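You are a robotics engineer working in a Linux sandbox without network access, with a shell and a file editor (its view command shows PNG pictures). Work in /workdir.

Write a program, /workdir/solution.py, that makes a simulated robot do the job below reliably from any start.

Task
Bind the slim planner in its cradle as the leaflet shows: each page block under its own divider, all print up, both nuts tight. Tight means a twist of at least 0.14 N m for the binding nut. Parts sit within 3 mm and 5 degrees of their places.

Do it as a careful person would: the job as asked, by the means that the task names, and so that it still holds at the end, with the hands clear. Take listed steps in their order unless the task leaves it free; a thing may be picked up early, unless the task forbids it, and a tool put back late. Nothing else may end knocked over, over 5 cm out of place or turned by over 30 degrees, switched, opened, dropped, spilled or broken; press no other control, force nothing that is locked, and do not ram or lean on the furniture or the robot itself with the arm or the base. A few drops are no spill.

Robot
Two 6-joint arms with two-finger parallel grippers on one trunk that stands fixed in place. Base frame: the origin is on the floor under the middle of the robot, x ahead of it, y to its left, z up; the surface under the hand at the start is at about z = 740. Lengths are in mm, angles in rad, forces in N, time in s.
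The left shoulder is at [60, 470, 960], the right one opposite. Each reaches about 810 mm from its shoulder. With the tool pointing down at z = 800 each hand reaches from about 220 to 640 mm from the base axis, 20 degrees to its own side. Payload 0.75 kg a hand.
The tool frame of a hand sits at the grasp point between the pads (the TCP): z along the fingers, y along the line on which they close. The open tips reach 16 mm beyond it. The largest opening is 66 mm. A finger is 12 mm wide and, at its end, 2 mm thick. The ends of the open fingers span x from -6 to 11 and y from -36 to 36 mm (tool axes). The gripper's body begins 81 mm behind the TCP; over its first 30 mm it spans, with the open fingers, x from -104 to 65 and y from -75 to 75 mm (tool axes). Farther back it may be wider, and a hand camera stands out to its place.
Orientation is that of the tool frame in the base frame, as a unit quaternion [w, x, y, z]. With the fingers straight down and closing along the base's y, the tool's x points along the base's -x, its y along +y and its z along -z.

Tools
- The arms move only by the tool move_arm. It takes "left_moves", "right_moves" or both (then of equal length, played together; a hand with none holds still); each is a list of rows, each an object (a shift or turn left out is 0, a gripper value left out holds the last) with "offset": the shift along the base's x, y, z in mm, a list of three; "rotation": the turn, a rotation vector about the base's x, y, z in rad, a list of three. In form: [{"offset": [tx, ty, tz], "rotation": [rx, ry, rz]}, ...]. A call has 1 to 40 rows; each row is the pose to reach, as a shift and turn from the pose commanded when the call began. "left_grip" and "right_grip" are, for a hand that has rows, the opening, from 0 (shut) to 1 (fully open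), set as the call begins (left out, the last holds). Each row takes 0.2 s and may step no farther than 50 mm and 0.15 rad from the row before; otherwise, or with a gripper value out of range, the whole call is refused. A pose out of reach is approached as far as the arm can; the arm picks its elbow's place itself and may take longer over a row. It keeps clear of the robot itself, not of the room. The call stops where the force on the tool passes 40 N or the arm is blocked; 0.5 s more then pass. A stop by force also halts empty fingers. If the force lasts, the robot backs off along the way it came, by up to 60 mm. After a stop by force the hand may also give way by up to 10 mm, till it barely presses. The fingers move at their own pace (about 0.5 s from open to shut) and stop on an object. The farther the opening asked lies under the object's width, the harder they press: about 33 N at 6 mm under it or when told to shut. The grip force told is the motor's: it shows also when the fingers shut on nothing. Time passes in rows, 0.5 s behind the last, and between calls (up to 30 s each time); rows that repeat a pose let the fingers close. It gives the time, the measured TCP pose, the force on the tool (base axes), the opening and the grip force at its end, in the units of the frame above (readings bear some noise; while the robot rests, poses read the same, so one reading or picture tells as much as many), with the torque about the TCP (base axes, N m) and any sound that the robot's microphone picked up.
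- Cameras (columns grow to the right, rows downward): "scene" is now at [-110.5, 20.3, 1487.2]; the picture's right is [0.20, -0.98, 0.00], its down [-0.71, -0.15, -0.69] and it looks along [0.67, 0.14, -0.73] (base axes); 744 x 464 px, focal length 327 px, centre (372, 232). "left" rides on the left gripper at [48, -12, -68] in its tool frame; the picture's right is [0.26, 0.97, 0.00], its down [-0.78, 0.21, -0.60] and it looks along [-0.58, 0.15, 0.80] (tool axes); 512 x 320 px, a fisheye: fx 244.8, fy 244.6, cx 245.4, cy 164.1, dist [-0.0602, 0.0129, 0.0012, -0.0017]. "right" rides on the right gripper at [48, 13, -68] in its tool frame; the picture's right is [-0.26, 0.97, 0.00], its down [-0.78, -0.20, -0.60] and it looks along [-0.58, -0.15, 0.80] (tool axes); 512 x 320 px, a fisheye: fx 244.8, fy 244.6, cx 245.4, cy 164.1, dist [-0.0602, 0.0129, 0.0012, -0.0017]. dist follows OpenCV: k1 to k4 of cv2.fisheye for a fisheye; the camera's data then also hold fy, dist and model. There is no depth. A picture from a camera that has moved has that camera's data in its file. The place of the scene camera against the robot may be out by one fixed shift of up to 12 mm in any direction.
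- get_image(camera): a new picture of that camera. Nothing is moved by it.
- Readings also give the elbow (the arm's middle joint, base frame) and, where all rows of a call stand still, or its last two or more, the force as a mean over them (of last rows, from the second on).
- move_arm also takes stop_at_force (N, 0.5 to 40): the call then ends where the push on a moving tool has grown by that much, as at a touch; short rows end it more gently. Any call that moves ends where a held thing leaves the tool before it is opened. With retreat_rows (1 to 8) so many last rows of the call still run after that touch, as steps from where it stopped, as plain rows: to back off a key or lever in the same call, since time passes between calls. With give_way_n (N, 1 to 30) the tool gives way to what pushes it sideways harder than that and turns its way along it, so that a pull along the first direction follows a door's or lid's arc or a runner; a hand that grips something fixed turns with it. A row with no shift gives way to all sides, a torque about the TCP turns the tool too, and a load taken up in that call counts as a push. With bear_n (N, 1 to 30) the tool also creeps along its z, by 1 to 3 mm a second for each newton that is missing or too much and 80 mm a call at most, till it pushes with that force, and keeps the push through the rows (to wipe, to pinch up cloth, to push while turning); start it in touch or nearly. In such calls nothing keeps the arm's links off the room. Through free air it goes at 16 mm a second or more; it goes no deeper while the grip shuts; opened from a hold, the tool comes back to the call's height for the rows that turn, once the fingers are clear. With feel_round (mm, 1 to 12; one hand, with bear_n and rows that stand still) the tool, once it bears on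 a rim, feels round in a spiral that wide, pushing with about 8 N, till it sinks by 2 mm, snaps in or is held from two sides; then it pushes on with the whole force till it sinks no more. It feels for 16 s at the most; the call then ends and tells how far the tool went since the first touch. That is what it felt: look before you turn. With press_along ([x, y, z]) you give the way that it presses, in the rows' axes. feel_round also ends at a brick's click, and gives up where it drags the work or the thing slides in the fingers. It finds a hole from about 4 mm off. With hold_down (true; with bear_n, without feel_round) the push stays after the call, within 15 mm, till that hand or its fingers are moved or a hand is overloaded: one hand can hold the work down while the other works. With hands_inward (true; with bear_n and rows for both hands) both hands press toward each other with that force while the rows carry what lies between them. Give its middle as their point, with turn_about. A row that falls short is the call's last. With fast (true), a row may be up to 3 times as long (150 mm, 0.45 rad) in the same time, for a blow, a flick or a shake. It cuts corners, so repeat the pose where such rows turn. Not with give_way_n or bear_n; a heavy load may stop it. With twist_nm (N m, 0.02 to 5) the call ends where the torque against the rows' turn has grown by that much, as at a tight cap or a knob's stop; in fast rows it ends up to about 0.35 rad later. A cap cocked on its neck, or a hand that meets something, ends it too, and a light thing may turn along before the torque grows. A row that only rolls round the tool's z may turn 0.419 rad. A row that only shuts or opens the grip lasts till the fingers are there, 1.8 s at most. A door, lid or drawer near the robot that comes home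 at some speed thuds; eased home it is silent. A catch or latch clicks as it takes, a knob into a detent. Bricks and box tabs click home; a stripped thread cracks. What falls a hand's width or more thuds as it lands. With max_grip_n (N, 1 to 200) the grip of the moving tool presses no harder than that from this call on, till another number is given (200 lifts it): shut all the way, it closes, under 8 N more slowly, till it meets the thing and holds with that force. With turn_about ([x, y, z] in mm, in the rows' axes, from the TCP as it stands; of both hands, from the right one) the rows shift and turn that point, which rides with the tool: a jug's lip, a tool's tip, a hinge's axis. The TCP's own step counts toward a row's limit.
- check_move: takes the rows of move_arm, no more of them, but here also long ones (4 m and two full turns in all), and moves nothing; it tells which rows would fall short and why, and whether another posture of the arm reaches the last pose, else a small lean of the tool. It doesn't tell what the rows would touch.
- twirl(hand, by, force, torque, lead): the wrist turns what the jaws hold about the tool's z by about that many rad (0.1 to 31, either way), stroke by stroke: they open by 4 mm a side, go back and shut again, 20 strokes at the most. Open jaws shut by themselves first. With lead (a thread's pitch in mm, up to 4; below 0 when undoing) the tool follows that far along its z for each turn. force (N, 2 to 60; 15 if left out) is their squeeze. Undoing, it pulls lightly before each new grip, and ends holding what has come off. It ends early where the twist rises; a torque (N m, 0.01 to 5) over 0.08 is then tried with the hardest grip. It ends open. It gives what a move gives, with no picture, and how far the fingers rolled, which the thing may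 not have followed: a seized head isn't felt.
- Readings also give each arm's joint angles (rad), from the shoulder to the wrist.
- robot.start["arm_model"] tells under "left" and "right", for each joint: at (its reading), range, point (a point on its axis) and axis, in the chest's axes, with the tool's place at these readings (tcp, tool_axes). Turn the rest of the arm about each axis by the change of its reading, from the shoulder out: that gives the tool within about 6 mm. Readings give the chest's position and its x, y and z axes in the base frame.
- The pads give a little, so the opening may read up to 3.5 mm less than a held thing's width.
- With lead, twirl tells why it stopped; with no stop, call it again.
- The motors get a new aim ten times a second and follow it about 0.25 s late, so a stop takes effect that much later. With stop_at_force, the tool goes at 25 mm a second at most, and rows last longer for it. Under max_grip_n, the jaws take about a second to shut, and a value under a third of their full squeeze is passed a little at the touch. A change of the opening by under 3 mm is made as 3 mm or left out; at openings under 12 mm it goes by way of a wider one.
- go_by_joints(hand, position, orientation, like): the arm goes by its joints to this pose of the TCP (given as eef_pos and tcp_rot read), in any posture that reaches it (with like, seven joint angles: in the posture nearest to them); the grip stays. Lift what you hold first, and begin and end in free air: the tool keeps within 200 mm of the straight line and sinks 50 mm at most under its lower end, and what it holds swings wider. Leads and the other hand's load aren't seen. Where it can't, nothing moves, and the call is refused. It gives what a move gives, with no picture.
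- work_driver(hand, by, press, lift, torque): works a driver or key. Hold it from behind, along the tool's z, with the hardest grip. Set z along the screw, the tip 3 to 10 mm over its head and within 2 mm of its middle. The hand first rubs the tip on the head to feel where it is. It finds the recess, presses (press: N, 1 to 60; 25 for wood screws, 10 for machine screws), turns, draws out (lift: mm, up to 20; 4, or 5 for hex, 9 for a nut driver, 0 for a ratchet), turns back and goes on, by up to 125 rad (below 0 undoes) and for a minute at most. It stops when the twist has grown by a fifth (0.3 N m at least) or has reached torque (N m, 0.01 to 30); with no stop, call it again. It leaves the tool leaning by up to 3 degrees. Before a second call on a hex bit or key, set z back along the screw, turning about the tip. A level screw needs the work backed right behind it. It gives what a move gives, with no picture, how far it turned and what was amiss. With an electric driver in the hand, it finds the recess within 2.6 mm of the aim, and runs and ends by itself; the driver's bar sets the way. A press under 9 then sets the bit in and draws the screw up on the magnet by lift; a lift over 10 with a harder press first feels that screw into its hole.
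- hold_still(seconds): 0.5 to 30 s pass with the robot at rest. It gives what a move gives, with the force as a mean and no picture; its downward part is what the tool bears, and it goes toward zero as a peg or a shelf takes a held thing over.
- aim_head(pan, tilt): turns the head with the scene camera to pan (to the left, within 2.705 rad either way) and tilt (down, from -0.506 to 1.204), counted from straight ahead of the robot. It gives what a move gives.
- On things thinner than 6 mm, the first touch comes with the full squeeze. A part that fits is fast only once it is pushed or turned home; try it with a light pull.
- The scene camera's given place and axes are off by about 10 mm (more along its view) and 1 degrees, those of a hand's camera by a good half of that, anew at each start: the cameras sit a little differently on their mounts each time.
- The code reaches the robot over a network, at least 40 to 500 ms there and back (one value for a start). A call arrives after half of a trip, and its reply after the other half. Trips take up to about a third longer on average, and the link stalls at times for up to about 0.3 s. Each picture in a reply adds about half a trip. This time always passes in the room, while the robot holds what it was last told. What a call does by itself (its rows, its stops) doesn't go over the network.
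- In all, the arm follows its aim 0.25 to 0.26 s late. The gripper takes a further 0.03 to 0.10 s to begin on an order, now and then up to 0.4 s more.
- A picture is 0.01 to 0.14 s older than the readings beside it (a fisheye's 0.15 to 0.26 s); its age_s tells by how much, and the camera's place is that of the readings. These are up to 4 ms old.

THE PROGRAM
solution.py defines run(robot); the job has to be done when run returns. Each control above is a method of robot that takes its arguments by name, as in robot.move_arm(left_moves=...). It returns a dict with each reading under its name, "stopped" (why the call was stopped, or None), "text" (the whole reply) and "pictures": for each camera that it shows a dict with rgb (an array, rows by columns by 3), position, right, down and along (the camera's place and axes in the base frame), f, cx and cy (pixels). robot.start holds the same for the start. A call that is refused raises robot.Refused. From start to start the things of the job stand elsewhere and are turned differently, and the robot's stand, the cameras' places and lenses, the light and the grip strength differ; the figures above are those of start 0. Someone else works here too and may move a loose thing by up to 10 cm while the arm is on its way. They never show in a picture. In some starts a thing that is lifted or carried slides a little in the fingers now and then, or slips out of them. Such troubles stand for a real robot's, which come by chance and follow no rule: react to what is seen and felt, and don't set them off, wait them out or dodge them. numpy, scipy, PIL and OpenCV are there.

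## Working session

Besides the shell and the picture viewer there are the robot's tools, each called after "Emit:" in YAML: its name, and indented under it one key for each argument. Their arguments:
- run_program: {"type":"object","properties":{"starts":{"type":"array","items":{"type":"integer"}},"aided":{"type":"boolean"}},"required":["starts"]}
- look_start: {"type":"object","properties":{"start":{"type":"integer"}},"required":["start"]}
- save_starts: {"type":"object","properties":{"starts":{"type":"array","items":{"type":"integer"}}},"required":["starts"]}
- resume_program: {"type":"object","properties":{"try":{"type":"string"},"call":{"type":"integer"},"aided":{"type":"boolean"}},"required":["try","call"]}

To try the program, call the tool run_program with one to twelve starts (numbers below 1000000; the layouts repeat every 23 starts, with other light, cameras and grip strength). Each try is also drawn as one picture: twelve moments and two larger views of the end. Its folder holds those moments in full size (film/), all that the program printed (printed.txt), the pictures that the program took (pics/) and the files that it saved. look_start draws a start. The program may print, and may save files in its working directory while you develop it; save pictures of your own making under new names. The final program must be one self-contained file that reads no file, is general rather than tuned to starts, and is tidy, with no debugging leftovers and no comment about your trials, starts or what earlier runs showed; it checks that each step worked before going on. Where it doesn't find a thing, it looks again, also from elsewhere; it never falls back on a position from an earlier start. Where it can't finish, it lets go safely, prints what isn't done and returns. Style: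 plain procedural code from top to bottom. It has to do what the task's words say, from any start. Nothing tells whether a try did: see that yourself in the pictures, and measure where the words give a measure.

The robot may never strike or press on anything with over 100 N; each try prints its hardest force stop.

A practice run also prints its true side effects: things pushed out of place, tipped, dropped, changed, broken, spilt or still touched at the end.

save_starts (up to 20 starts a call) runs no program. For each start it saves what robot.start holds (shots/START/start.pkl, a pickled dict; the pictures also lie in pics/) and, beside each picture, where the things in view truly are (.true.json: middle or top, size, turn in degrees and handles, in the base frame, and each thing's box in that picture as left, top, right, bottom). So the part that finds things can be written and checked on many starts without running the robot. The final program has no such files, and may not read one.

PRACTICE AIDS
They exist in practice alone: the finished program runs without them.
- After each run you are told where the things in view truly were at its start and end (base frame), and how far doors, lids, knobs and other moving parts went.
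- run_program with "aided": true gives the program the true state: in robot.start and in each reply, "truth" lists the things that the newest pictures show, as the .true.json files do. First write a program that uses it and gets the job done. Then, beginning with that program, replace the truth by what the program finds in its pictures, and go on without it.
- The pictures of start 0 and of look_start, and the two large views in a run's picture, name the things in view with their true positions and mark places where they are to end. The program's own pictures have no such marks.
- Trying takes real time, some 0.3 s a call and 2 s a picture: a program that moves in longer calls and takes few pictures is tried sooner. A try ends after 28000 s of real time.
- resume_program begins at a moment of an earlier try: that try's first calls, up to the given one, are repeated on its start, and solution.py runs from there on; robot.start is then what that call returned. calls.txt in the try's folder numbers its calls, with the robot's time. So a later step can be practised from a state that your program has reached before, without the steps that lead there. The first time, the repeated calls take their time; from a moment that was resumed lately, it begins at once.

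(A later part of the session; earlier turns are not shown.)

```bash
cd /workdir && ls && ls src dev && wc -l src/*.py && md5sum solution.py dev/final_041.py && cat dev/b.sh dev/final.sh
```

```text
__pycache__
colours.pkl
dev
held_0.pkl
held_1.pkl
m.png
m1.png
nutset.pkl
o0.txt
o1.txt
p0.pkl
p1.pkl
pics
r38.pkl
r38_0.pkl
r38_1.pkl
r50_0.pkl
r50_1.pkl
runs
s47.pkl
shots
solution.py
src
src_bak_036
src_bak_039
src_bak_040
src_bak_041
src_lean
start0
dev:
an1.pkl
an1.py
an2.py
an3.py
an4.py
an5.py
an6.py
an7.py
b.sh
base.py
cal0.pkl
cal1.pkl
cal2.pkl
cal3.pkl
cal6.pkl
e1.py
e2.py
edit.py
exp.py
exp_nuts.py
fake.py
final.sh
final_041.py
fr.py
fr2.py
fr3.py
full.py
geo.py
hooks.py
kin.py
lib.py
lint.py
mont.py
mv.py
nutset.py
plot.py
sc.py
scenefit.py
sheet.py
show.py
t1.py
t10.py
t11.py
t12.py
t13.py
t14.py
t15.py
t16.py
t17.py
t18.py
t19.py
t2.py
t22.py
t23.py
t24.py
t25.py
t26.py
t27.py
t28.py
t29.py
t3.py
t30.py
t31.py
t32.py
t33.py
t34.py
t35.py
t36.py
t37.py
t38.py
t39.py
t4.py
t40.py
t41.py
t42.py
t43.py
t44.py
t45.py
t46.py
t47.py
t48.py
t49.py
t5.py
t50.py
t51.py
t52.py
t53.py
t54.py
t6.py
t60.py
t61.py
t62.py
t63.py
t64.py
t65.py
t66.py
t67.py
t7.py
t8.py
t9.py
tidy1.py
vis0.py

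src:
a_geom.py
b_arm.py
c_sight.py
d_setup.py
e_sheets.py
f_nuts.py
g_job.py
   88 src/a_geom.py
  220 src/b_arm.py
  492 src/c_sight.py
  135 src/d_setup.py
  600 src/e_sheets.py
  321 src/f_nuts.py
   63 src/g_job.py
 1919 total
2bd825ad6a13086d6c68a1cf724624d2  solution.py
2bd825ad6a13086d6c68a1cf724624d2  dev/final_041.py
cd /workdir; cat src/*.py dev/hooks.py ${1:-dev/exp.py} > solution.py; python3 -m py_compile solution.py
cd /workdir; cat src/*.py | grep -v DEBUG > solution.py; python3 -m py_compile solution.py
```

```bash
cd /workdir && cat src/a_geom.py src/b_arm.py
```

```text
"""Binds the slim planner: stacks its sheets on the two posts in the leaflet's order, then sets on both nuts and
tightens them.

The head's camera finds things roughly, and the hands' cameras measure them closely, once arms and cameras have been
calibrated on the sheets themselves. Each step is checked by sight or by feel, and done anew if it has not worked.
"""
import itertools
from types import SimpleNamespace

import cv2
import numpy as np
from scipy.ndimage import gaussian_filter1d, map_coordinates, maximum_filter1d
from scipy.spatial.transform import Rotation


class Trouble(Exception):
    """A step did not work out; the text tells which."""


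# ---------------------------------------------------------------- poses (4 x 4, mm and rad)

def shift(x=0.0, y=0.0, z=0.0):
    pose = np.eye(4)
    pose[:3, 3] = x, y, z
    return pose


def turn(axis, angle):
    """A turn about the x, y or z axis."""
    i = 'xyz'.index(axis)
    j, k = (i + 1) % 3, (i + 2) % 3
    pose = np.eye(4)
    pose[j, j] = pose[k, k] = np.cos(angle)
    pose[k, j] = np.sin(angle)
    pose[j, k] = -pose[k, j]
    return pose


def twist(six):
    """The pose for a shift and a rotation vector."""
    pose = shift(*six[:3])
    pose[:3, :3] = Rotation.from_rotvec(six[3:6]).as_matrix()
    return pose


def inverse(pose):
    back = np.eye(4)
    back[:3, :3] = pose[:3, :3].T
    back[:3, 3] = -pose[:3, :3].T @ pose[:3, 3]
    return back


def apply(pose, points):
    return np.asarray(points, float) @ pose[:3, :3].T + pose[:3, 3]


def gap(goal, pose):
    """The shift and the rotation vector that lead from pose to goal."""
    rotation = Rotation.from_matrix(goal[:3, :3] @ pose[:3, :3].T).as_rotvec()
    return np.r_[goal[:3, 3] - pose[:3, 3], rotation]


def heading(pose):
    return np.arctan2(pose[1, 0], pose[0, 0])


def same_way(pose, other):
    return np.cos(heading(pose) - heading(other)) > 0


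def tilt(pose):
    return np.arccos(np.clip(pose[2, 2], -1, 1))


def level(pose):
    """The pose without its tilt."""
    return shift(*pose[:3, 3]) @ turn('z', heading(pose))


def at_height(pose, z):
    return shift(z=z - pose[2, 3]) @ pose


def leaning(pitch, roll=0.0):
    """Fingers down and leaning ahead (+x) by pitch, closing along y, with the camera ahead of them."""
    return turn('x', roll) @ turn('y', -pitch) @ turn('x', np.pi)


# ---------------------------------------------------------------- the arms

UPPER_ARM, FOREARM, HAND = (59.5, 300.0), 300.0, 199.8
FULL_OPENING = 66.0
JOINT_LOW = np.array([-3.0, -1.7, 0.36, -2.9, 0.12, -2.98])
JOINT_HIGH = np.array([3.0, 1.22, 3.0, 2.9, 2.1, 2.98])
JOINT_SCATTER = np.array([0.8, 2.0, 2.5, 2.0, 2.5, 2.5]) / 1000
JOINT_SETS = [np.flatnonzero(used) for used in itertools.product((0, 1), repeat=6) if any(used)]


def make_arm(robot, name):
    """All that is known of an arm: its camera's mount, its joints' zero errors, and where it took what it holds."""
    side = 1 if name == 'left' else -1
    shoulder = np.add(robot.start['arm_model'][name]['point'][1], robot.start['chest position'])
    right, along = np.array([0.2562 * side, 0.9666, 0.0]), np.array([-0.577, 0.153 * side, 0.802])
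    mount = shift(47.8, -12.3 * side, -67.7)
    mount[:3, :3] = Rotation.from_matrix(np.c_[right, np.cross(along, right), along]).as_matrix()
    arm = SimpleNamespace(robot=robot, name=name, side=side, shoulder=shoulder, mount=mount, zero=np.zeros(6),
                          source=None)
    take_reading(arm, robot.start)
    arm.aim = arm.joints.copy()
    return arm


def forward(arm, joints):
    """The tool's pose at these joint angles, and the pose of each joint's axis (along its z)."""
    waist = shift(*arm.shoulder) @ turn('z', -arm.side * joints[0])
    upper = waist @ turn('y', joints[1])
    fore = upper @ shift(UPPER_ARM[0], 0, UPPER_ARM[1]) @ turn('y', joints[2])
    wrist = fore @ shift(z=FOREARM) @ turn('z', -arm.side * joints[3])
    hand = wrist @ turn('y', joints[4])
    tool = hand @ turn('z', -arm.side * joints[5]) @ shift(z=HAND)
    axes = [-arm.side * waist[:3, 2], upper[:3, 1], fore[:3, 1], -arm.side * wrist[:3, 2], hand[:3, 1],
            -arm.side * tool[:3, 2]]
    return tool, np.array(axes), np.array([link[:3, 3] for link in (waist, upper, fore, wrist, hand, hand)])


def jacobian(arm, joints, point):
    """How a point that rides with the tool shifts, and the tool turns, with each joint."""
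    _, axes, pivots = forward(arm, joints)
    return np.c_[np.cross(axes, point - pivots), axes].T


def joints_for(arm, tool):
    """The joint readings at which the tool truly has this pose, or None if it is out of reach."""
    out = apply(tool, [0, 0, -HAND]) - arm.shoulder
    upper, span = np.hypot(*UPPER_ARM), np.linalg.norm(out)
    if not 100 < span < upper + FOREARM:
        return None
    bearing, slope = np.arctan2(out[1], out[0]), np.arctan2(np.hypot(out[0], out[1]), out[2])
    shoulder = slope - np.arccos((upper ** 2 + span ** 2 - FOREARM ** 2) / (2 * upper * span)) - np.arctan2(*UPPER_ARM)
    fore = slope + np.arccos((FOREARM ** 2 + span ** 2 - upper ** 2) / (2 * FOREARM * span))
    wrist = (inverse(turn('z', bearing) @ turn('y', fore)) @ tool)[:3, :3]
    swivel, roll = np.arctan2(wrist[1, 2], wrist[0, 2]), np.arctan2(wrist[2, 1], -wrist[2, 0])
    bend = np.arccos(wrist[2, 2])
    joints = np.array([-arm.side * bearing, shoulder, fore - shoulder, -arm.side * swivel, bend, -arm.side * roll])
    joints -= arm.zero
    return joints if (joints > JOINT_LOW).all() and (joints < JOINT_HIGH).all() else None


def joints_within_reach(arm, tool):
    joints = None if tool is None else joints_for(arm, tool)
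    if joints is None:
        raise Trouble(f'a place is out of the reach of the {arm.name} arm')
    return joints


def in_reach(arm, tool, spare=0.12):
    """Whether the arm gets there with so many rad to spare in every joint."""
    joints = joints_for(arm, tool)
    return joints is not None and (joints > JOINT_LOW + spare).all() and (joints < JOINT_HIGH - spare).all()


def take_reading(arm, reply):
    """Keeps the opening, and the joint angles refined by the finer reading of the tool's pose."""
    joints = np.delete(reply[arm.name + '_joint angles'], 2)
    read = shift(*reply[arm.name + '_eef_pos'])
    read[:3, :3] = Rotation.from_quat(np.roll(reply[arm.name + '_tcp_rot'], -1)).as_matrix()
    weight = np.array([0.01, 0.01, 0.01, 1, 1, 1])
    slope = jacobian(arm, joints, read[:3, 3]) * weight[:, None]
    error = gap(read, forward(arm, joints)[0]) * weight
    arm.joints = joints + np.linalg.solve(slope.T @ slope + np.eye(6), slope.T @ error)
    arm.opening = reply[arm.name + '_grip_width']
    arm.reply = reply


def tool_pose(arm):
    return forward(arm, arm.joints + arm.zero)[0]


def friction_lead(arm, joints, way):
    """How far each motor's aim must lie from its joint to move it this way (1, -1; 0 to leave it at rest)."""
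    sag = 4.4e-5 * np.linalg.norm((forward(arm, joints)[0][:3, 3] - arm.shoulder)[:2])
    middle = np.array([0.0, -sag - 0.001, -0.008, 0.0, 0.0, 0.0])
    return middle + way * np.array([0.002, sag - 0.002, 0.006, 0.003, 0.004, 0.004])


def order(arm, control, **arguments):
    """Calls one of the robot's controls and keeps this arm's readings."""
    try:
        take_reading(arm, getattr(arm.robot, control)(**arguments))
    except arm.robot.Refused as refusal:
        raise Trouble(f'the robot refused a move ({refusal})') from None
    return arm.reply


def send(arm, aims, **options):
    """Plays a list of motor aims (joint angles) as rows, in as many calls as that takes."""
    poses, last = [], arm.aim
    for aim in aims:
        step = gap(forward(arm, aim)[0], forward(arm, last)[0])
        count = 1 + int(max(np.linalg.norm(step[:3]) / 42, np.linalg.norm(step[3:]) / 0.142,
                            np.abs(aim - last).max() / 0.3))
        poses += [last + (aim - last) * (i + 1) / count for i in range(count)]
        last = aim
    for first in range(0, len(poses), 21):
        batch, start = poses[first:first + 21], forward(arm, arm.aim)[0]
        steps = [gap(forward(arm, aim)[0], start) for aim in batch]
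        rows = [{'offset': step[:3].tolist(), 'rotation': step[3:].tolist()} for step in steps]
        reply = order(arm, 'move_arm', **{arm.name + '_moves': rows}, **options)
        arm.aim = batch[-1]
        if reply['stopped'] or 'out of reach' in reply['text']:
            arm.aim = arm.joints.copy()
            if 'left the tool' in str(reply['stopped']):
                arm.source = None
            raise Trouble(f"the {arm.name} arm did not get through: {reply['stopped'] or 'out of reach'}")


def aims_along(arm, path, share=1.0):
    """The aims that take the joints along a path, each led by its friction the way that it is going."""
    ways = share * np.clip(np.diff(path, axis=0) / 0.002, -1, 1)
    aims = [joints + friction_lead(arm, joints, way) for joints, way in zip(path, [0.8 * ways[0], *ways])]
    return aims + aims[-1:]


def follow(arm, path):
    send(arm, aims_along(arm, [arm.joints, *path]))


def way_to(arm, goal, step):
    """The joints' path to a pose with the wrist in a straight line, turning the tool the way round that they allow."""
    start, end = tool_pose(arm), joints_within_reach(arm, goal)
    wrist = apply(start, [0, 0, -HAND])
    way = apply(goal, [0, 0, -HAND]) - wrist
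    leans = [turn('z', -heading(pose)) @ shift(*-pose[:3, 3]) @ pose for pose in (start, goal)]
    lean = gap(leans[1], leans[0])
    short = (heading(goal) - heading(start) + np.pi) % (2 * np.pi) - np.pi
    for swing in (short, short - 2 * np.pi * np.sign(short)):
        count = int(max(np.linalg.norm(way) / step, np.hypot(swing, np.linalg.norm(lean)) / 0.11)) + 1
        path = [joints_for(arm, shift(*wrist + share * way) @ turn('z', heading(start) + share * swing)
                           @ twist(share * lean) @ leans[0] @ shift(z=HAND))
                for share in np.arange(1, count + 1) / count]
        path = [joints for joints in path if joints is not None]
        if np.abs(np.diff([arm.joints] + path, axis=0)).max() < 1.0:
            return path
    return np.linspace(arm.joints, end, int(np.abs(end - arm.joints).max() / 0.08) + 2)[1:]


def travel(arm, goal, step=35.0):
    follow(arm, way_to(arm, goal, step))


def nudge(arm, error, point, weight):
    """One small correction, made with those joints that are likely to leave the least weighted error."""
    slope, wanted, best = weight @ jacobian(arm, arm.joints + arm.zero, point), weight @ error, None
    for used in JOINT_SETS:
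        part = slope[:, used]
        step = np.linalg.solve(part.T @ part + np.eye(len(used)) * 100, part.T @ wanted)
        left = np.sum((wanted - part @ step) ** 2) + np.sum((part * JOINT_SCATTER[used]) ** 2) + 100 * step @ step
        if best is None or left < best[0]:
            best = left, used, step
    step = np.zeros(6)
    step[best[1]] = best[2]
    move_joints(arm, step)


def move_joints(arm, step):
    """Moves some joints a little while the others stay at rest."""
    way = np.sign(step)
    lead, present = friction_lead(arm, arm.joints, way), arm.aim - arm.joints
    lead += way * np.clip(way * (present - lead), 0, 0.012)
    send(arm, [arm.joints + step + lead] * 2)


def settle(arm, goal, tolerance, held=np.eye(4), tries=10, on_arc=False):
    """Corrects until held, a pose in the tool's axes, is within tolerance (across, height, tilt, heading) of goal.

    With on_arc, it may stand higher or lower along the arc on which the shoulder alone moves it."""
    weight = np.diag(1 / np.array(tolerance)[[0, 0, 1, 2, 2, 3]])
    if on_arc:
        arc = jacobian(arm, arm.joints + arm.zero, goal[:3, 3])[:3, 1]
        weight[:2, 2] = -arc[:2] / arc[2] / tolerance[0]
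    for attempt in range(tries + 1):
        now = tool_pose(arm) @ held
        error = gap(goal, now)
        if np.hypot(*(weight @ error)[:2]) < 1 and np.abs(weight @ error).max() < 1:
            return True
        if attempt < tries:
            nudge(arm, error, now[:3, 3], weight)
    return False


def grip_order(arm, opening, force=200):
    return {arm.name + '_grip': min(opening / FULL_OPENING, 1.0), 'max_grip_n': force}


def set_grip(arm, opening, force=200, wait=3):
    """Opens or shuts the fingers to so many mm while the arm rests."""
    send(arm, [arm.joints + friction_lead(arm, arm.joints, 0)] * wait, **grip_order(arm, opening, force))


def jump(arm, goal):
    """Goes to a pose in free air by its joints, which also makes the motors' aim known exactly."""
    aim = joints_within_reach(arm, goal)
    pose = forward(arm, aim)[0]
    orientation = np.roll(Rotation.from_matrix(pose[:3, :3]).as_quat(), 1)
    order(arm, 'go_by_joints', hand=arm.name, position=pose[:3, 3].tolist(), orientation=orientation.tolist(),
          like=np.insert(aim, 2, 0).tolist())
    arm.aim = aim
```

```bash
cd /workdir && cat src/c_sight.py
```

```text
# ---------------------------------------------------------------- pictures

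HUES = dict(pink=(353, 22, 0.28), yellow=(50, 14, 0.52), green=(106, 28, 0.3), teal=(173, 20, 0.38),
            blue=(212, 16, 0.27))  # middle, spread, least saturation
PAINTS = dict(pink=(230, 100, 120), yellow=(250, 210, 40), green=(80, 190, 60), teal=(20, 130, 115),
              blue=(90, 150, 220))
FINGER_HULL = np.array([[-1.2, 0, 15.6], [8.6, 0, 15.6], [8.6, 2, 15.6], [-1.2, 2, 15.6], [-9, 2, -6], [-18, 3, -40],
                        [-20, 3, -75], [13, 0, -40], [15, -1, -75], [14, 13, -10], [24, 26, -40], [26, 40, -75]])


def project(view, points):
    """The pixels of points given in the camera's axes."""
    lens = view.lens
    if 'dist' not in lens:
        return points[..., :2] / np.maximum(points[..., 2:], 1) * lens['f'] + [lens['cx'], lens['cy']]
    radius = np.hypot(points[..., 0], points[..., 1]) + 1e-9
    angle = np.arctan2(radius, points[..., 2])
    bent = angle * np.polyval([*lens['dist'][::-1], 1], np.minimum(angle, 1.5) ** 2)
    return points[..., :2] * (bent / radius)[..., None] * [lens['f'], lens['fy']] + [lens['cx'], lens['cy']]


def sample(image, pixels):
    return map_coordinates(image, [pixels[..., 1], pixels[..., 0]], order=1, cval=0.0)


def colour_map(rgb, colour):
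    """How much (0 to 1) each pixel has this colour."""
    hue, saturation, _ = cv2.split(cv2.cvtColor(cv2.GaussianBlur(rgb, (0, 0), 0.7) / 255, cv2.COLOR_RGB2HSV))
    red, green, blue = cv2.split(rgb)
    brightest, dullest = np.max([red, green, blue], axis=0), np.min([red, green, blue], axis=0)
    if colour == 'white':
        return np.clip((dullest - 100) / 45, 0, 1) * (saturation < np.where(np.abs(hue - 36) < 14, 0.42, 0.27))
    if colour == 'brass':
        deep = np.clip((saturation - 0.62) / 0.15, 0, 1) * (np.abs(hue - 38) < 26) * (brightest > 25)
        shining = np.clip((hue - 41) / 4, 0, 1) * (hue < 70) * np.clip((saturation - 0.3) / 0.1, 0, 1)
        shining *= brightest > 170
        glare = np.clip((np.minimum(red, green) - 225) / 15, 0, 1)
        _, patch, extent, _ = cv2.connectedComponentsWithStats(np.uint8(glare > 0))
        return np.max([deep, shining, glare * (extent[:, 2:4].max(axis=1) < 80)[patch]], axis=0)
    middle, spread, least = HUES[colour]
    fitting = (np.abs((hue - middle + 180) % 360 - 180) < spread) & (saturation > least - 0.08 * (brightest > 240))
    strength = (brightest - dullest) * fitting
    return np.minimum(strength / np.maximum(cv2.dilate(cv2.blur(strength, (3, 3)), np.ones((11, 11))), 30), 1)


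def make_view(picture, camera):
    """A picture with its camera's pose, its map of brass, and the map of where it shows the room."""
    rgb = np.asarray(picture['rgb'], np.float32)
    clear = np.zeros(rgb.shape[:2], np.float32)
    clear[3:-3, 3:-3] = 1
    return SimpleNamespace(lens=picture, rgb=rgb, camera=camera, clear=clear, brass=colour_map(rgb, 'brass'))


def look(arm):
    """A view from a hand's camera once that has come to rest, with the fingers and the lens's rim masked."""
    order(arm, 'hold_still', seconds=0.5)
    view = make_view(arm.robot.get_image(camera=arm.name)['pictures'][arm.name], tool_pose(arm) @ arm.mount)
    view.arm, view.joints, view.opening = arm, arm.joints.copy(), arm.opening
    mask_fingers(view)
    return view


def mask_fingers(view):
    rows, columns = np.indices(view.clear.shape)
    view.clear[np.hypot(columns - view.lens['cx'], rows - view.lens['cy']) > 242] = 0
    for side in (-1, 1):
        corners = apply(inverse(view.arm.mount), (FINGER_HULL + [0, view.opening / 2, 0]) * [1, side, 1])
        outline = cv2.convexHull(np.round(project(view, corners)).astype(np.int32))
        cv2.fillPoly(view.clear, [outline], 0)
        cv2.polylines(view.clear, [outline], True, 0, 7)


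# ---------------------------------------------------------------- fitting outlines to edges

def find_edges(view, image, pose, points, along, outward, window, least):
    """Where a grey image falls, or a coloured one changes, most steeply across an outline.

    The pose is the outline's in the camera's axes. Gives the pixels, the directions across the outline, and which
    of the points were found."""
    pixels = project(view, apply(pose, points))
    tangent = project(view, apply(pose, points + 0.1 * along)) - pixels
    across = tangent[:, ::-1] * [1, -1] / (np.linalg.norm(tangent, axis=1, keepdims=True) + 1e-9)
    across *= np.sign(np.sum(across * (project(view, apply(pose, points + 0.1 * outward)) - pixels), axis=1))[:, None]
    steps = np.arange(-window - 3, window + 3.01, 0.25)
    profiles = [sample(layer, pixels[:, None] + across[:, None] * steps[:, None])
                for layer in np.atleast_3d(image).transpose(2, 0, 1)]
    fall = -4 * gaussian_filter1d(profiles, 3, axis=2, order=1, mode='nearest')
    fall = fall[0] if len(fall) == 1 else np.linalg.norm(fall, axis=0)
    each, peak = np.arange(len(points)), fall[:, 12:-12].argmax(axis=1) + 12
    before, top, after = fall[each, peak - 1], fall[each, peak], fall[each, peak + 1]
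    found = (top > least) & (top >= before) & (top >= after)
    finer = np.clip((after - before) / (2 * (2 * top - before - after) + 1e-9), -1, 1)
    return pixels + across * (steps[peak] + finer / 4)[:, None], across, found


def misses(view, pose, points, edges, across):
    return np.sum((edges - project(view, apply(pose, points))) * across, axis=1)


def solve(residuals, start, sigma, soft, rounds=6):
    """Robust least squares, with the unknowns held to about sigma round zero.

    Gives the unknowns, the residuals, and the information that the residuals hold on the unknowns."""
    unknowns, sigma = np.array(start, float), np.array(sigma, float)
    for _ in range(rounds):
        now = residuals(unknowns)
        slope = np.array([residuals(unknowns + 1e-5 * unit) - now for unit in np.eye(len(sigma))]).T / 1e-5
        weighted = slope / (1 + (now / soft) ** 2)[:, None]
        information = weighted.T @ slope
        unknowns -= np.linalg.solve(information + np.diag(sigma ** -2), weighted.T @ now + unknowns / sigma ** 2)
    return unknowns, residuals(unknowns), information


def finger_outline(opening):
    """Points on the fingers' outline as the hand's camera sees it, with their directions along it and outward."""
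    rows = [([x, 0, 15.6], [1, 0, 0], [0, 0, 1]) for x in np.linspace(1.3, 6.1, 4)]
    rows += [([-1.2 - 0.36 * t, 0.1 * t, 15.6 - t], [-0.36, 0.1, -1], [-1, -0.3, 0]) for t in np.arange(2, 26, 2)]
    rows += [([8.6 + 0.2 * t, 1.96 + 0.43 * t, 15.6 - t], [0.2, 0.43, -1], [0.5, 1, 0.5])
             for t in np.arange(2, 20, 1.5)]
    one = np.array(rows, float)
    one[:, 0, 1] += opening / 2
    return np.concatenate([one, one * [1, -1, 1]]).transpose(1, 0, 2)


def fit_mount(arm, views):
    """Finds how the camera sits on the hand from views of the fingers at several openings; tells whether it did."""
    outlines = [finger_outline(view.opening) for view in views]
    images = [-view.rgb.mean(axis=2) for view in views]
    best = None
    for start in itertools.product((0, -6, 6), (0, -6, 6), (0, -8, 8)):
        change = np.r_[start, 0, 0, 0]
        for window in (16, 10, 5, 2.5):
            edges = [find_edges(view, image, inverse(arm.mount @ twist(change)), *outline, window, 12)
                     for view, image, outline in zip(views, images, outlines)]

            def residuals(six):
                pose = inverse(arm.mount @ twist(six))
                return np.concatenate([misses(view, pose, outline[0], pixels, across)[found] / 0.5
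                                       for view, outline, (pixels, across, found) in zip(views, outlines, edges)])

            change, left, information = solve(residuals, change, [8] * 3 + [0.01] * 3, window / 3)
        share = np.sum(np.abs(left) < 1.2) / sum(len(outline[0]) for outline in outlines)
        if best is None or share > best[0]:
            best = share, change, information
        if share > 0.8:
            break
    if best[0] < 0.6:
        return False
    arm.finger_fit = arm.mount = arm.mount @ twist(best[1])
    arm.finger_weight = weigher(best[2], [0.1] * 3 + [0.0005] * 3, [8] * 3 + [0.01] * 3)
    return True


def weigher(information, floor, ceiling):
    """The matrix that turns errors into standard deviations, which are kept between floor and ceiling."""
    spread = np.linalg.inv(information + np.diag(np.power(ceiling, -2.0))) + np.diag(np.square(floor))
    return np.linalg.inv(np.linalg.cholesky(spread))


# ---------------------------------------------------------------- the sheets
# A sheet's pose lies in the middle of its printed face, with x along it and y toward its holes.

POST_SPAN, HOLE_RADIUS, POST_HEIGHT = 100.0, 3.25, 48.0
PAGE = (-71.0, 61.0, -24.2, 10.8)
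TAB_LENGTH, TAB_WIDTH = 34.0, 8.0


def oblong(left, right, low, high):
    """Points on an oblong's sides, each with its outward direction."""
    xs, ys = np.arange(left + 4, right - 3.9, 3.5), np.arange(low + 3, high - 2.9, 2.5)
    return ([([x, y, 0], [0, out, 0]) for y, out in ((low, -1), (high, 1)) for x in xs]
            + [([x, y, 0], [out, 0, 0]) for x, out in ((left, -1), (right, 1)) for y in ys])


def make_face(name, colour, size, tab, printed):
    """One face of a sheet with the edges by which it is measured; tab tells where along it a divider's tab lies."""
    length, width, thickness = size
    holes = np.array([[x, 21.0 if 'cover' in name else 17.5, 0.0] for x in (-POST_SPAN / 2, POST_SPAN / 2)])
    spokes = [turn('z', angle)[:3, 0] for angle in np.arange(14) * np.pi / 7]
    features = {'rim': oblong(-length / 2, length / 2, -width / 2, width / 2)}
    if tab is not None:
        features['rim'] = [(at, out) for at, out in features['rim']
                           if out[1] >= 0 or abs(at[0] - tab) > TAB_LENGTH / 2 + 3]
    if printed and 'block' in name:
        features = {'rim': [(at, out) for at, out in features['rim'] if out[1] >= 0], 'page': oblong(*PAGE)}
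    if name != 'back cover':
        features['hole'] = [(hole + HOLE_RADIUS * spoke, -spoke) for hole in holes for spoke in spokes]
    points, outward = np.array(sum(features.values(), []), float).transpose(1, 0, 2)
    kind = np.array([kind for kind, rows in features.items() for _ in rows])
    return SimpleNamespace(name=name, colour=colour, length=length, width=width, thickness=thickness, tab=tab,
                           printed=printed, holes=holes, points=points, outward=outward, kind=kind, pose=None)


def make_sheet(name, colour, size, tab=None):
    """A sheet, known by its printed face. Its flip leads from the pose of either face to that of the other."""
    sheet = make_face(name, colour, size, tab, True)
    sheet.reverse = make_face(name, colour, size, tab and -tab, False)
    sheet.flip = shift(z=-sheet.thickness) @ turn('y', np.pi)
    return sheet


def upper_face(sheet, pose):
    """The face that is up when the sheet has this pose, and where that lies in the sheet's axes."""
    return (sheet, np.eye(4)) if pose[2, 2] > 0 else (sheet.reverse, sheet.flip)


def leaflet_order():
    """The sheets from the bottom of the planner to its top."""
    sheets = [make_sheet('back cover', 'teal', (156, 60, 3))]
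    for colour, tab in (('pink', -54), ('yellow', -18), ('green', 18), ('blue', 54)):
        sheets.append(make_sheet(colour + ' block', colour, (148, 51, 7)))
        sheets.append(make_sheet(colour + ' divider', colour, (148, 51, 2), tab))
    return sheets + [make_sheet('front cover', 'teal', (156, 60, 3))]


def pattern(sheet, x, y):
    """How much the sheet's colour, and white, speak for it at these places of its face."""
    beyond = np.maximum(np.abs(x) - sheet.length / 2, np.abs(y) - sheet.width / 2)
    if sheet.tab is not None:
        beyond_tab = np.maximum(np.abs(x - sheet.tab) - TAB_LENGTH / 2, np.abs(y + sheet.width / 2) - TAB_WIDTH)
        beyond = np.minimum(beyond, beyond_tab)
    colour = np.clip(-beyond, -1, 1) * (beyond < 9)
    colour[np.hypot(np.abs(x) - POST_SPAN / 2, y - sheet.holes[0, 1]) < HOLE_RADIUS] = -4
    if sheet.printed and sheet.name == 'front cover':
        colour[(np.abs(x) < 42) & (y > -24) & (y < 14)] = 0.15
    if 'page' not in sheet.kind:
        return {sheet.colour: colour, 'white': np.minimum(colour, 0)}
    page = (x > PAGE[0]) & (x < PAGE[1]) & (y > PAGE[2]) & (y < PAGE[3])
    return {sheet.colour: np.where(page, -0.7, np.where(colour > 0, 2 * colour, colour)),
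            'white': np.where(page, 0.7, -0.3 * np.abs(colour))}


def search(view, sheet, guess, reach, swing, allowed=None):
    """The pose in the plane of guess, within reach (mm) and swing (rad), that suits the sheet's colours best.

    Gives it with a score from 0 to 1. With allowed, only those places count for which that gives true."""
    cell, half = (2.0, 46) if reach < 150 else (3.0, 31)
    count = int(reach / cell) + half
    x, y = np.meshgrid(*[np.arange(-count, count + 1) * cell] * 2, indexing='ij')
    places = apply(guess, np.stack([x, y, 0 * x], axis=-1))
    pixels = project(view, apply(inverse(view.camera), places))
    clear = sample(view.clear, pixels) * (allowed(places) if allowed else True)
    middle = np.s_[count - half:count + half + 1, count - half:count + half + 1]
    maps, best = {}, (-np.inf,)
    for angle in np.linspace(-swing, swing, 2 * int(swing / 0.06) + 1):
        cos, sin = np.cos(angle), np.sin(angle)
        weights = pattern(sheet, cos * x[middle] + sin * y[middle], cos * y[middle] - sin * x[middle])
        maps = maps or {name: sample(colour_map(view.rgb, name), pixels) * clear for name in weights}
        score = sum(cv2.matchTemplate(maps[name], np.float32(weight), cv2.TM_CCORR) for name, weight in weights.items())
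        i, j = np.unravel_index(score.argmax(), score.shape)
        if score[i, j] > best[0]:
            best = score[i, j], i, j, angle, sum(np.maximum(weight, 0) for weight in weights.values())
    score, i, j, angle, wanted = best
    seen = max(np.sum(wanted * clear[i:i + 2 * half + 1, j:j + 2 * half + 1]), 0.45 * wanted.sum())
    return guess @ shift(x[i + half, 0], y[0, j + half]) @ turn('z', angle), score / seen


def contrast(view, sheet):
    """An image in which the sheet is bright against its holes and what lies round it."""
    if sheet.name == 'front cover':
        return view.rgb[..., 1] - np.minimum(view.rgb[..., 0], view.rgb[..., 2])
    paint = np.subtract(PAINTS[sheet.colour], np.mean(PAINTS[sheet.colour]))
    return view.rgb @ np.float32(paint / np.linalg.norm(paint))


def fit_sheet(view, sheet, guess, sigma, windows=(9, 5, 3, 2)):
    """Fits the sheet's outline and holes, with its pose held to about sigma (in its own axes) round guess.

    Gives the pose, the information on it, and the shares of the outline in view and of the holes that agree."""
    start, change, on_page = inverse(view.camera) @ guess, np.zeros(7), sheet.kind == 'page'
    along = np.cross(sheet.outward, [0, 0, 1])
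    layers = [(~on_page, contrast(view, sheet))] + [(on_page, view.rgb.min(axis=2))] * int(on_page.any())
    pixels, across, found = np.zeros((len(along), 2)), np.zeros((len(along), 2)), np.zeros(len(along), bool)
    for window in windows:
        pose = start @ twist(change)
        for own, image in layers:
            pixels[own], across[own], found[own] = find_edges(view, image, pose, sheet.points[own], along[own],
                                                              sheet.outward[own], window, 4)
        expected = project(view, apply(pose, sheet.points))
        flank = -misses(view, pose, sheet.points - [0, 0, sheet.thickness], expected, across)
        shown = (sample(view.clear, expected) > 0.99) & ((flank < 0.7) | (sheet.kind != 'rim'))
        used = shown & found

        def residuals(seven):
            return (misses(view, start @ twist(seven), sheet.points[used], pixels[used], across[used]) - seven[6]) / 0.5

        change, left, information = solve(residuals, change, [*sigma, 0.3], window / 2.5)
    good = np.zeros(len(used), bool)
    good[used] = np.abs(left) < 1.8
    shared = information[6, :6]
    information = information[:6, :6] - np.outer(shared, shared) / (information[6, 6] + 0.3 ** -2)
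    return SimpleNamespace(pose=guess @ twist(change), share=good.sum() / max(shown.sum(), 0.4 * len(shown)),
                           holes=np.sum(good & (sheet.kind == 'hole')) / 28, information=information)


def covers(thing, places, margin=0.0):
    """Which of the places lie over or under a flat, oblong thing."""
    half = np.add([thing.length / 2, thing.width / 2], margin)
    return (np.abs(apply(inverse(thing.pose), places)[..., :2]) < half).all(axis=-1)


def sight(view, sheet, guess, reach, swing, sigma, allowed=None, least=0.7):
    """Searches for a sheet and fits it, either way round. Gives the fit, or None if the view does not show it well."""
    pose, score = search(view, sheet, guess, reach, swing, allowed)
    if score < 0.35:
        return None
    fits = [fit_sheet(view, sheet, pose @ turn('z', angle), sigma) for angle in (0, np.pi)]
    fit = fits[1] if fits[1].holes > fits[0].holes + 0.3 else fits[0]
    return fit if fit.share > least else None


def facing(view, pose):
    """The cosine of the angle at which a view meets a face; below zero from behind."""
    eye = apply(inverse(pose), view.camera[:3, 3])
    return eye[2] / np.linalg.norm(eye)


def shows_print(view, sheet, pose):
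    """Whether the middle of the face at this pose is broken by anything that is not of the sheet's own colour."""
    x, y = np.meshgrid(np.arange(-42, 42.1, 0.7), np.arange(-15, 9.1, 0.7))
    pixels = project(view, apply(inverse(view.camera) @ pose, np.stack([x, y, 0 * x], axis=-1)))
    shown = sample(view.clear, pixels) > 0.99
    return np.sum(shown & (sample(colour_map(view.rgb, sheet.colour), pixels) < 0.7)) >= 0.06 * shown.sum()


def see_mat(view, mat):
    """Brings the pose of the board's dark mat up to date from those of its edges that a view shows close by."""
    rim = oblong(-mat.length / 2, mat.length / 2, -mat.width / 2, mat.width / 2)
    points, outward = np.array(rim).transpose(1, 0, 2)
    start, change, along = inverse(view.camera) @ mat.pose, np.zeros(3), np.cross(outward, [0, 0, 1])
    for window in (20, 8, 3):
        pose = start @ shift(*change[:2]) @ turn('z', change[2])
        pixels, across, found = find_edges(view, -view.rgb[..., 0], pose, points, along, outward, window, 12)
        used = found & (sample(view.clear, pixels) > 0.99) & (np.linalg.norm(apply(pose, points), axis=1) < 230)

        def residuals(three):
            moved = start @ shift(*three[:2]) @ turn('z', three[2])
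            return misses(view, moved, points[used], pixels[used], across[used]) / 1.5

        change, _, _ = solve(residuals, change, [4, 4, 0.01], window / 8)
    mat.pose = mat.pose @ shift(*change[:2]) @ turn('z', change[2])


# ---------------------------------------------------------------- the nuts
# A nut's pose lies in its middle, with z along its bore.

NUT_RADIUS, NUT_HEIGHT, BORE_RADIUS = 10.0, 10.0, 2.5
SPOKES = np.array([turn('z', angle)[:3, 0] for angle in np.arange(28) * np.pi / 14])


def brass_spots(view, middle, reach, allowed=None):
    """The places within reach of middle where the view shows a patch of brass of a nut's size, the likeliest first."""
    x, y = np.meshgrid(*[np.arange(-reach - 20, reach + 20.1, 2.0)] * 2, indexing='ij')
    places = np.stack([x, y, 0 * x], axis=-1) + middle
    pixels = project(view, apply(inverse(view.camera), places))
    brass = sample(view.brass * view.clear, pixels) * (allowed(places) if allowed else True)
    radius = 2.0 * np.hypot(*np.indices((21, 21)) - 10)
    disc, ring = radius < NUT_RADIUS, (radius > 15) & (radius < 21)
    score = cv2.filter2D(np.float32(brass), -1, disc / disc.sum() - 1.5 * ring / ring.sum())
    peaks = (score > 0.2) & (score == cv2.dilate(score, np.ones((11, 11))))
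    return places[peaks][np.argsort(-score[peaks])]


def nut_outline(view, pose):
    """Points on the edges that a nut shows to a view, their directions along and outward, and which are the bore's."""
    eye = apply(inverse(pose), view.camera[:3, 3])
    up, toward = np.array([0, 0, np.sign(eye[2])]), eye * [1, 1, 0] / np.hypot(*eye[:2])
    sides = SPOKES[(SPOKES @ eye - NUT_RADIUS) > 0.12 * np.linalg.norm(eye)]
    rings = [(SPOKES, NUT_RADIUS, 1), (sides, NUT_RADIUS, -1),
             (SPOKES[::2] if abs(eye[2]) > 0.3 * np.linalg.norm(eye) else [], BORE_RADIUS, 1)]
    rows = [(radius * spoke + face * up * NUT_HEIGHT / 2, np.cross(spoke, up), spoke + face * up)
            for spokes, radius, face in rings for spoke in spokes]
    bore = np.arange(len(rows)) >= len(SPOKES) + len(sides)
    if np.hypot(*eye[:2]) > 0.5 * np.linalg.norm(eye):
        angle = np.arccos(NUT_RADIUS / np.hypot(*eye[:2]))
        flanks = [apply(turn('z', side * angle), toward) for side in (-1, 1)]
        rows += [(NUT_RADIUS * flank + z * up, up, flank) for flank in flanks for z in (-2.5, 0, 2.5)]
    return *np.array(rows).transpose(1, 0, 2), np.r_[bore, np.zeros(len(rows) - len(bore), bool)]


def fit_nut(view, guess, sigma, windows=(4, 2.5, 1.5)):
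    """Fits a nut's edges, with its pose held to about sigma (in its own axes) round guess.

    Gives the pose, and the share of the edges in view that agrees."""
    start, change, image = inverse(view.camera) @ guess, np.zeros(7), np.dstack([view.rgb, 60 * view.brass])
    for window in windows:
        points, along, outward, bore = nut_outline(view, guess @ twist(change))
        pixels, across, found = find_edges(view, image, start @ twist(change), points, along, outward, window, 5)
        shown = sample(view.clear, pixels) > 0.99
        used = shown & found

        def residuals(seven):
            off = misses(view, start @ twist(seven), points[used], pixels[used], across[used])
            return (off - seven[6] * bore[used]) / 0.5

        change, left, _ = solve(residuals, change, [*sigma, 0.5], window / 2, rounds=4)
    share = np.sum(np.abs(left) < 1.5) / max(shown.sum(), 0.5 * len(shown))
    return SimpleNamespace(pose=guess @ twist(change), share=share)


def silhouette(view, pose, margin):
    """Evenly spread pixels on the silhouette of a nut that is larger by margin all round."""
    rims = [(NUT_RADIUS + margin) * SPOKES + [0, 0, face * (NUT_HEIGHT / 2 + margin)] for face in (-1, 1)]
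    hull = cv2.convexHull(np.float32(project(view, apply(inverse(view.camera) @ pose, np.concatenate(rims)))))[:, 0]
    way = np.r_[0, np.cumsum(np.linalg.norm(np.roll(hull, -1, axis=0) - hull, axis=1))]
    return np.transpose([np.interp(np.arange(28) / 28 * way[-1], way[:-1], axis, period=way[-1]) for axis in hull.T])


def nut_likeness(view, pose, shifts=np.zeros(3)):
    """How well (up to 1) the brass in a view fills a nut's silhouette, keeps within it, and leaves its bore dark.

    With shifts (mm), it gives that for each of them."""
    back = inverse(view.camera)
    moves = (project(view, apply(back, pose[:3, 3] + shifts)) - project(view, apply(back, pose[:3, 3])))[..., None, :]
    inside, outside = (sample(view.brass, moves + silhouette(view, pose, margin)).mean(axis=-1)
                       for margin in (-1.6, 2.0))
    eye = apply(inverse(pose), view.camera[:3, 3])
    face, facing = [0, 0, np.sign(eye[2]) * NUT_HEIGHT / 2], np.clip(abs(eye[2]) / np.linalg.norm(eye) / 0.2 - 1, 0, 1)
    circles = (project(view, apply(back @ pose, radius * SPOKES[::2] + face)) for radius in (1.2, 5))
    bore, ring = (sample(view.rgb[..., 0], moves + circle).mean(axis=-1) for circle in circles)
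    return (0.9 - 0.2 * facing) * (inside - outside) + 0.3 * facing * (1 - bore / (ring + 1))


def see_nut(view, spot, floor):
    """The pose of a nut near a spot, be it flat, leaning or on edge, on a surface at about this height; or None."""
    ray, steps, guesses = spot - view.camera[:3, 3], np.arange(-12, 12.1, 1.2), []
    shifts = np.array([[x, y, 0] for x in steps for y in steps if np.hypot(x, y) < 12.1])
    for lean, count in ((0, 1), (0.55, 12), (1.05, 12), (np.pi / 2, 16)):
        height = floor + NUT_RADIUS * np.sin(lean) + NUT_HEIGHT / 2 * np.cos(lean)
        middle = shift(*spot + ray * (height - spot[2]) / ray[2])
        poses = [middle @ turn('z', angle) @ turn('y', lean) for angle in np.arange(count) * 2 * np.pi / count]
        likeness = np.array([nut_likeness(view, pose, shifts) for pose in poses])
        guesses += [shift(*shifts[likeness[i].argmax()]) @ poses[i] for i in np.argsort(-likeness.max(axis=1))[:3]]
    fits = [fit_nut(view, guess, [3, 3, 3, *[0.15 if tilt(guess) else 0.002] * 2, 0.001]) for guess in guesses]
    scores = [fit.share + nut_likeness(view, fit.pose) + 0.1 * (tilt(fit.pose) < 0.05) for fit in fits]
    return fits[np.argmax(scores)].pose if max(scores) > 1.28 else None


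def see_tip(view, tip):
    """Where the tip of a post lies, from its brass against the cover within 7 mm of this pose; or None."""
    x, y = np.meshgrid(*[np.arange(-80, 81) * 0.15] * 2, indexing='ij')
    pixels = project(view, apply(inverse(view.camera) @ tip, np.stack([x, y, 0 * x], axis=-1)))
    brass = np.clip(sample(view.rgb[..., 0] - view.rgb[..., 2], pixels) / 45, 0, 1)
    eye, middle = apply(inverse(tip), view.camera[:3, 3]), np.s_[47:-47, 47:-47]
    off_axis = np.min([np.hypot(x[middle] - share * eye[0], y[middle] - share * eye[1])
                       for share in np.arange(1, 10) / eye[2]], axis=0)
    post, ring = off_axis < BORE_RADIUS, (off_axis > BORE_RADIUS) & (off_axis < 4)
    score = cv2.matchTemplate(brass, np.float32(post / post.sum() - ring / ring.sum()), cv2.TM_CCORR)
    i, j = np.unravel_index(score.argmax(), score.shape)
    return tip @ shift(x[i + 33, j + 33], y[i + 33, j + 33]) if score[i, j] > 0.45 else None


def tip_in_bore(view, nut):
    """How bright the middle of the bore is, a little way down, against the nut's face."""
    def brightness(radius, z):
        circle = project(view, apply(inverse(view.camera) @ nut, radius * SPOKES + [0, 0, z]))
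        return sample(view.rgb[..., 0], circle).mean()

    return brightness(0.7, 0.5) / brightness(4.5, NUT_HEIGHT / 2)


# ---------------------------------------------------------------- calibration

def calibrate(arms, sheets, sightings):
    """Fits the joints' zero errors, the cameras' mounts and the sheets' level poses to sightings (view, sheet, fit)."""
    floor, ceiling = [0.2] * 3 + [0.002] * 3, [30] * 3 + [0.3] * 3
    measured = [(inverse(fit.pose) @ view.camera, weigher(fit.information / 3, floor, ceiling))
                for view, _, fit in sightings]
    views = list({id(view): view for view, _, _ in sightings}.values())
    starts = [sheet.pose for sheet in sheets]

    def residuals(unknowns):
        errors = []
        for arm, own in zip(arms, unknowns[:12 * len(arms)].reshape(-1, 12)):
            arm.zero, arm.mount = own[:6], arm.finger_fit @ twist(own[6:])
            errors.append(arm.finger_weight @ own[6:])
        for sheet, start, own in zip(sheets, starts, unknowns[12 * len(arms):].reshape(-1, 4)):
            sheet.pose = shift(*own[:3]) @ start @ turn('z', own[3])
        for view in views:
            view.camera = forward(view.arm, view.joints + view.arm.zero)[0] @ view.arm.mount
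        for (view, sheet, _), (camera, weight) in zip(sightings, measured):
            error = camera @ inverse(view.camera) @ sheet.pose
            rotation = (error[[2, 0, 1], [1, 2, 0]] - error[[1, 2, 0], [2, 0, 1]]) / 2
            errors.append(weight @ np.r_[error[:3, 3], rotation])
        return np.concatenate(errors)

    sigma = ([0.06] * 6 + [8] * 3 + [0.02] * 3) * len(arms) + [40, 40, 10, 0.2] * len(sheets)
    unknowns = np.zeros(len(sigma))
    for soft in (100, 10, 2.5):
        unknowns, left, _ = solve(residuals, unknowns, sigma, soft, rounds=3)
    return left
```

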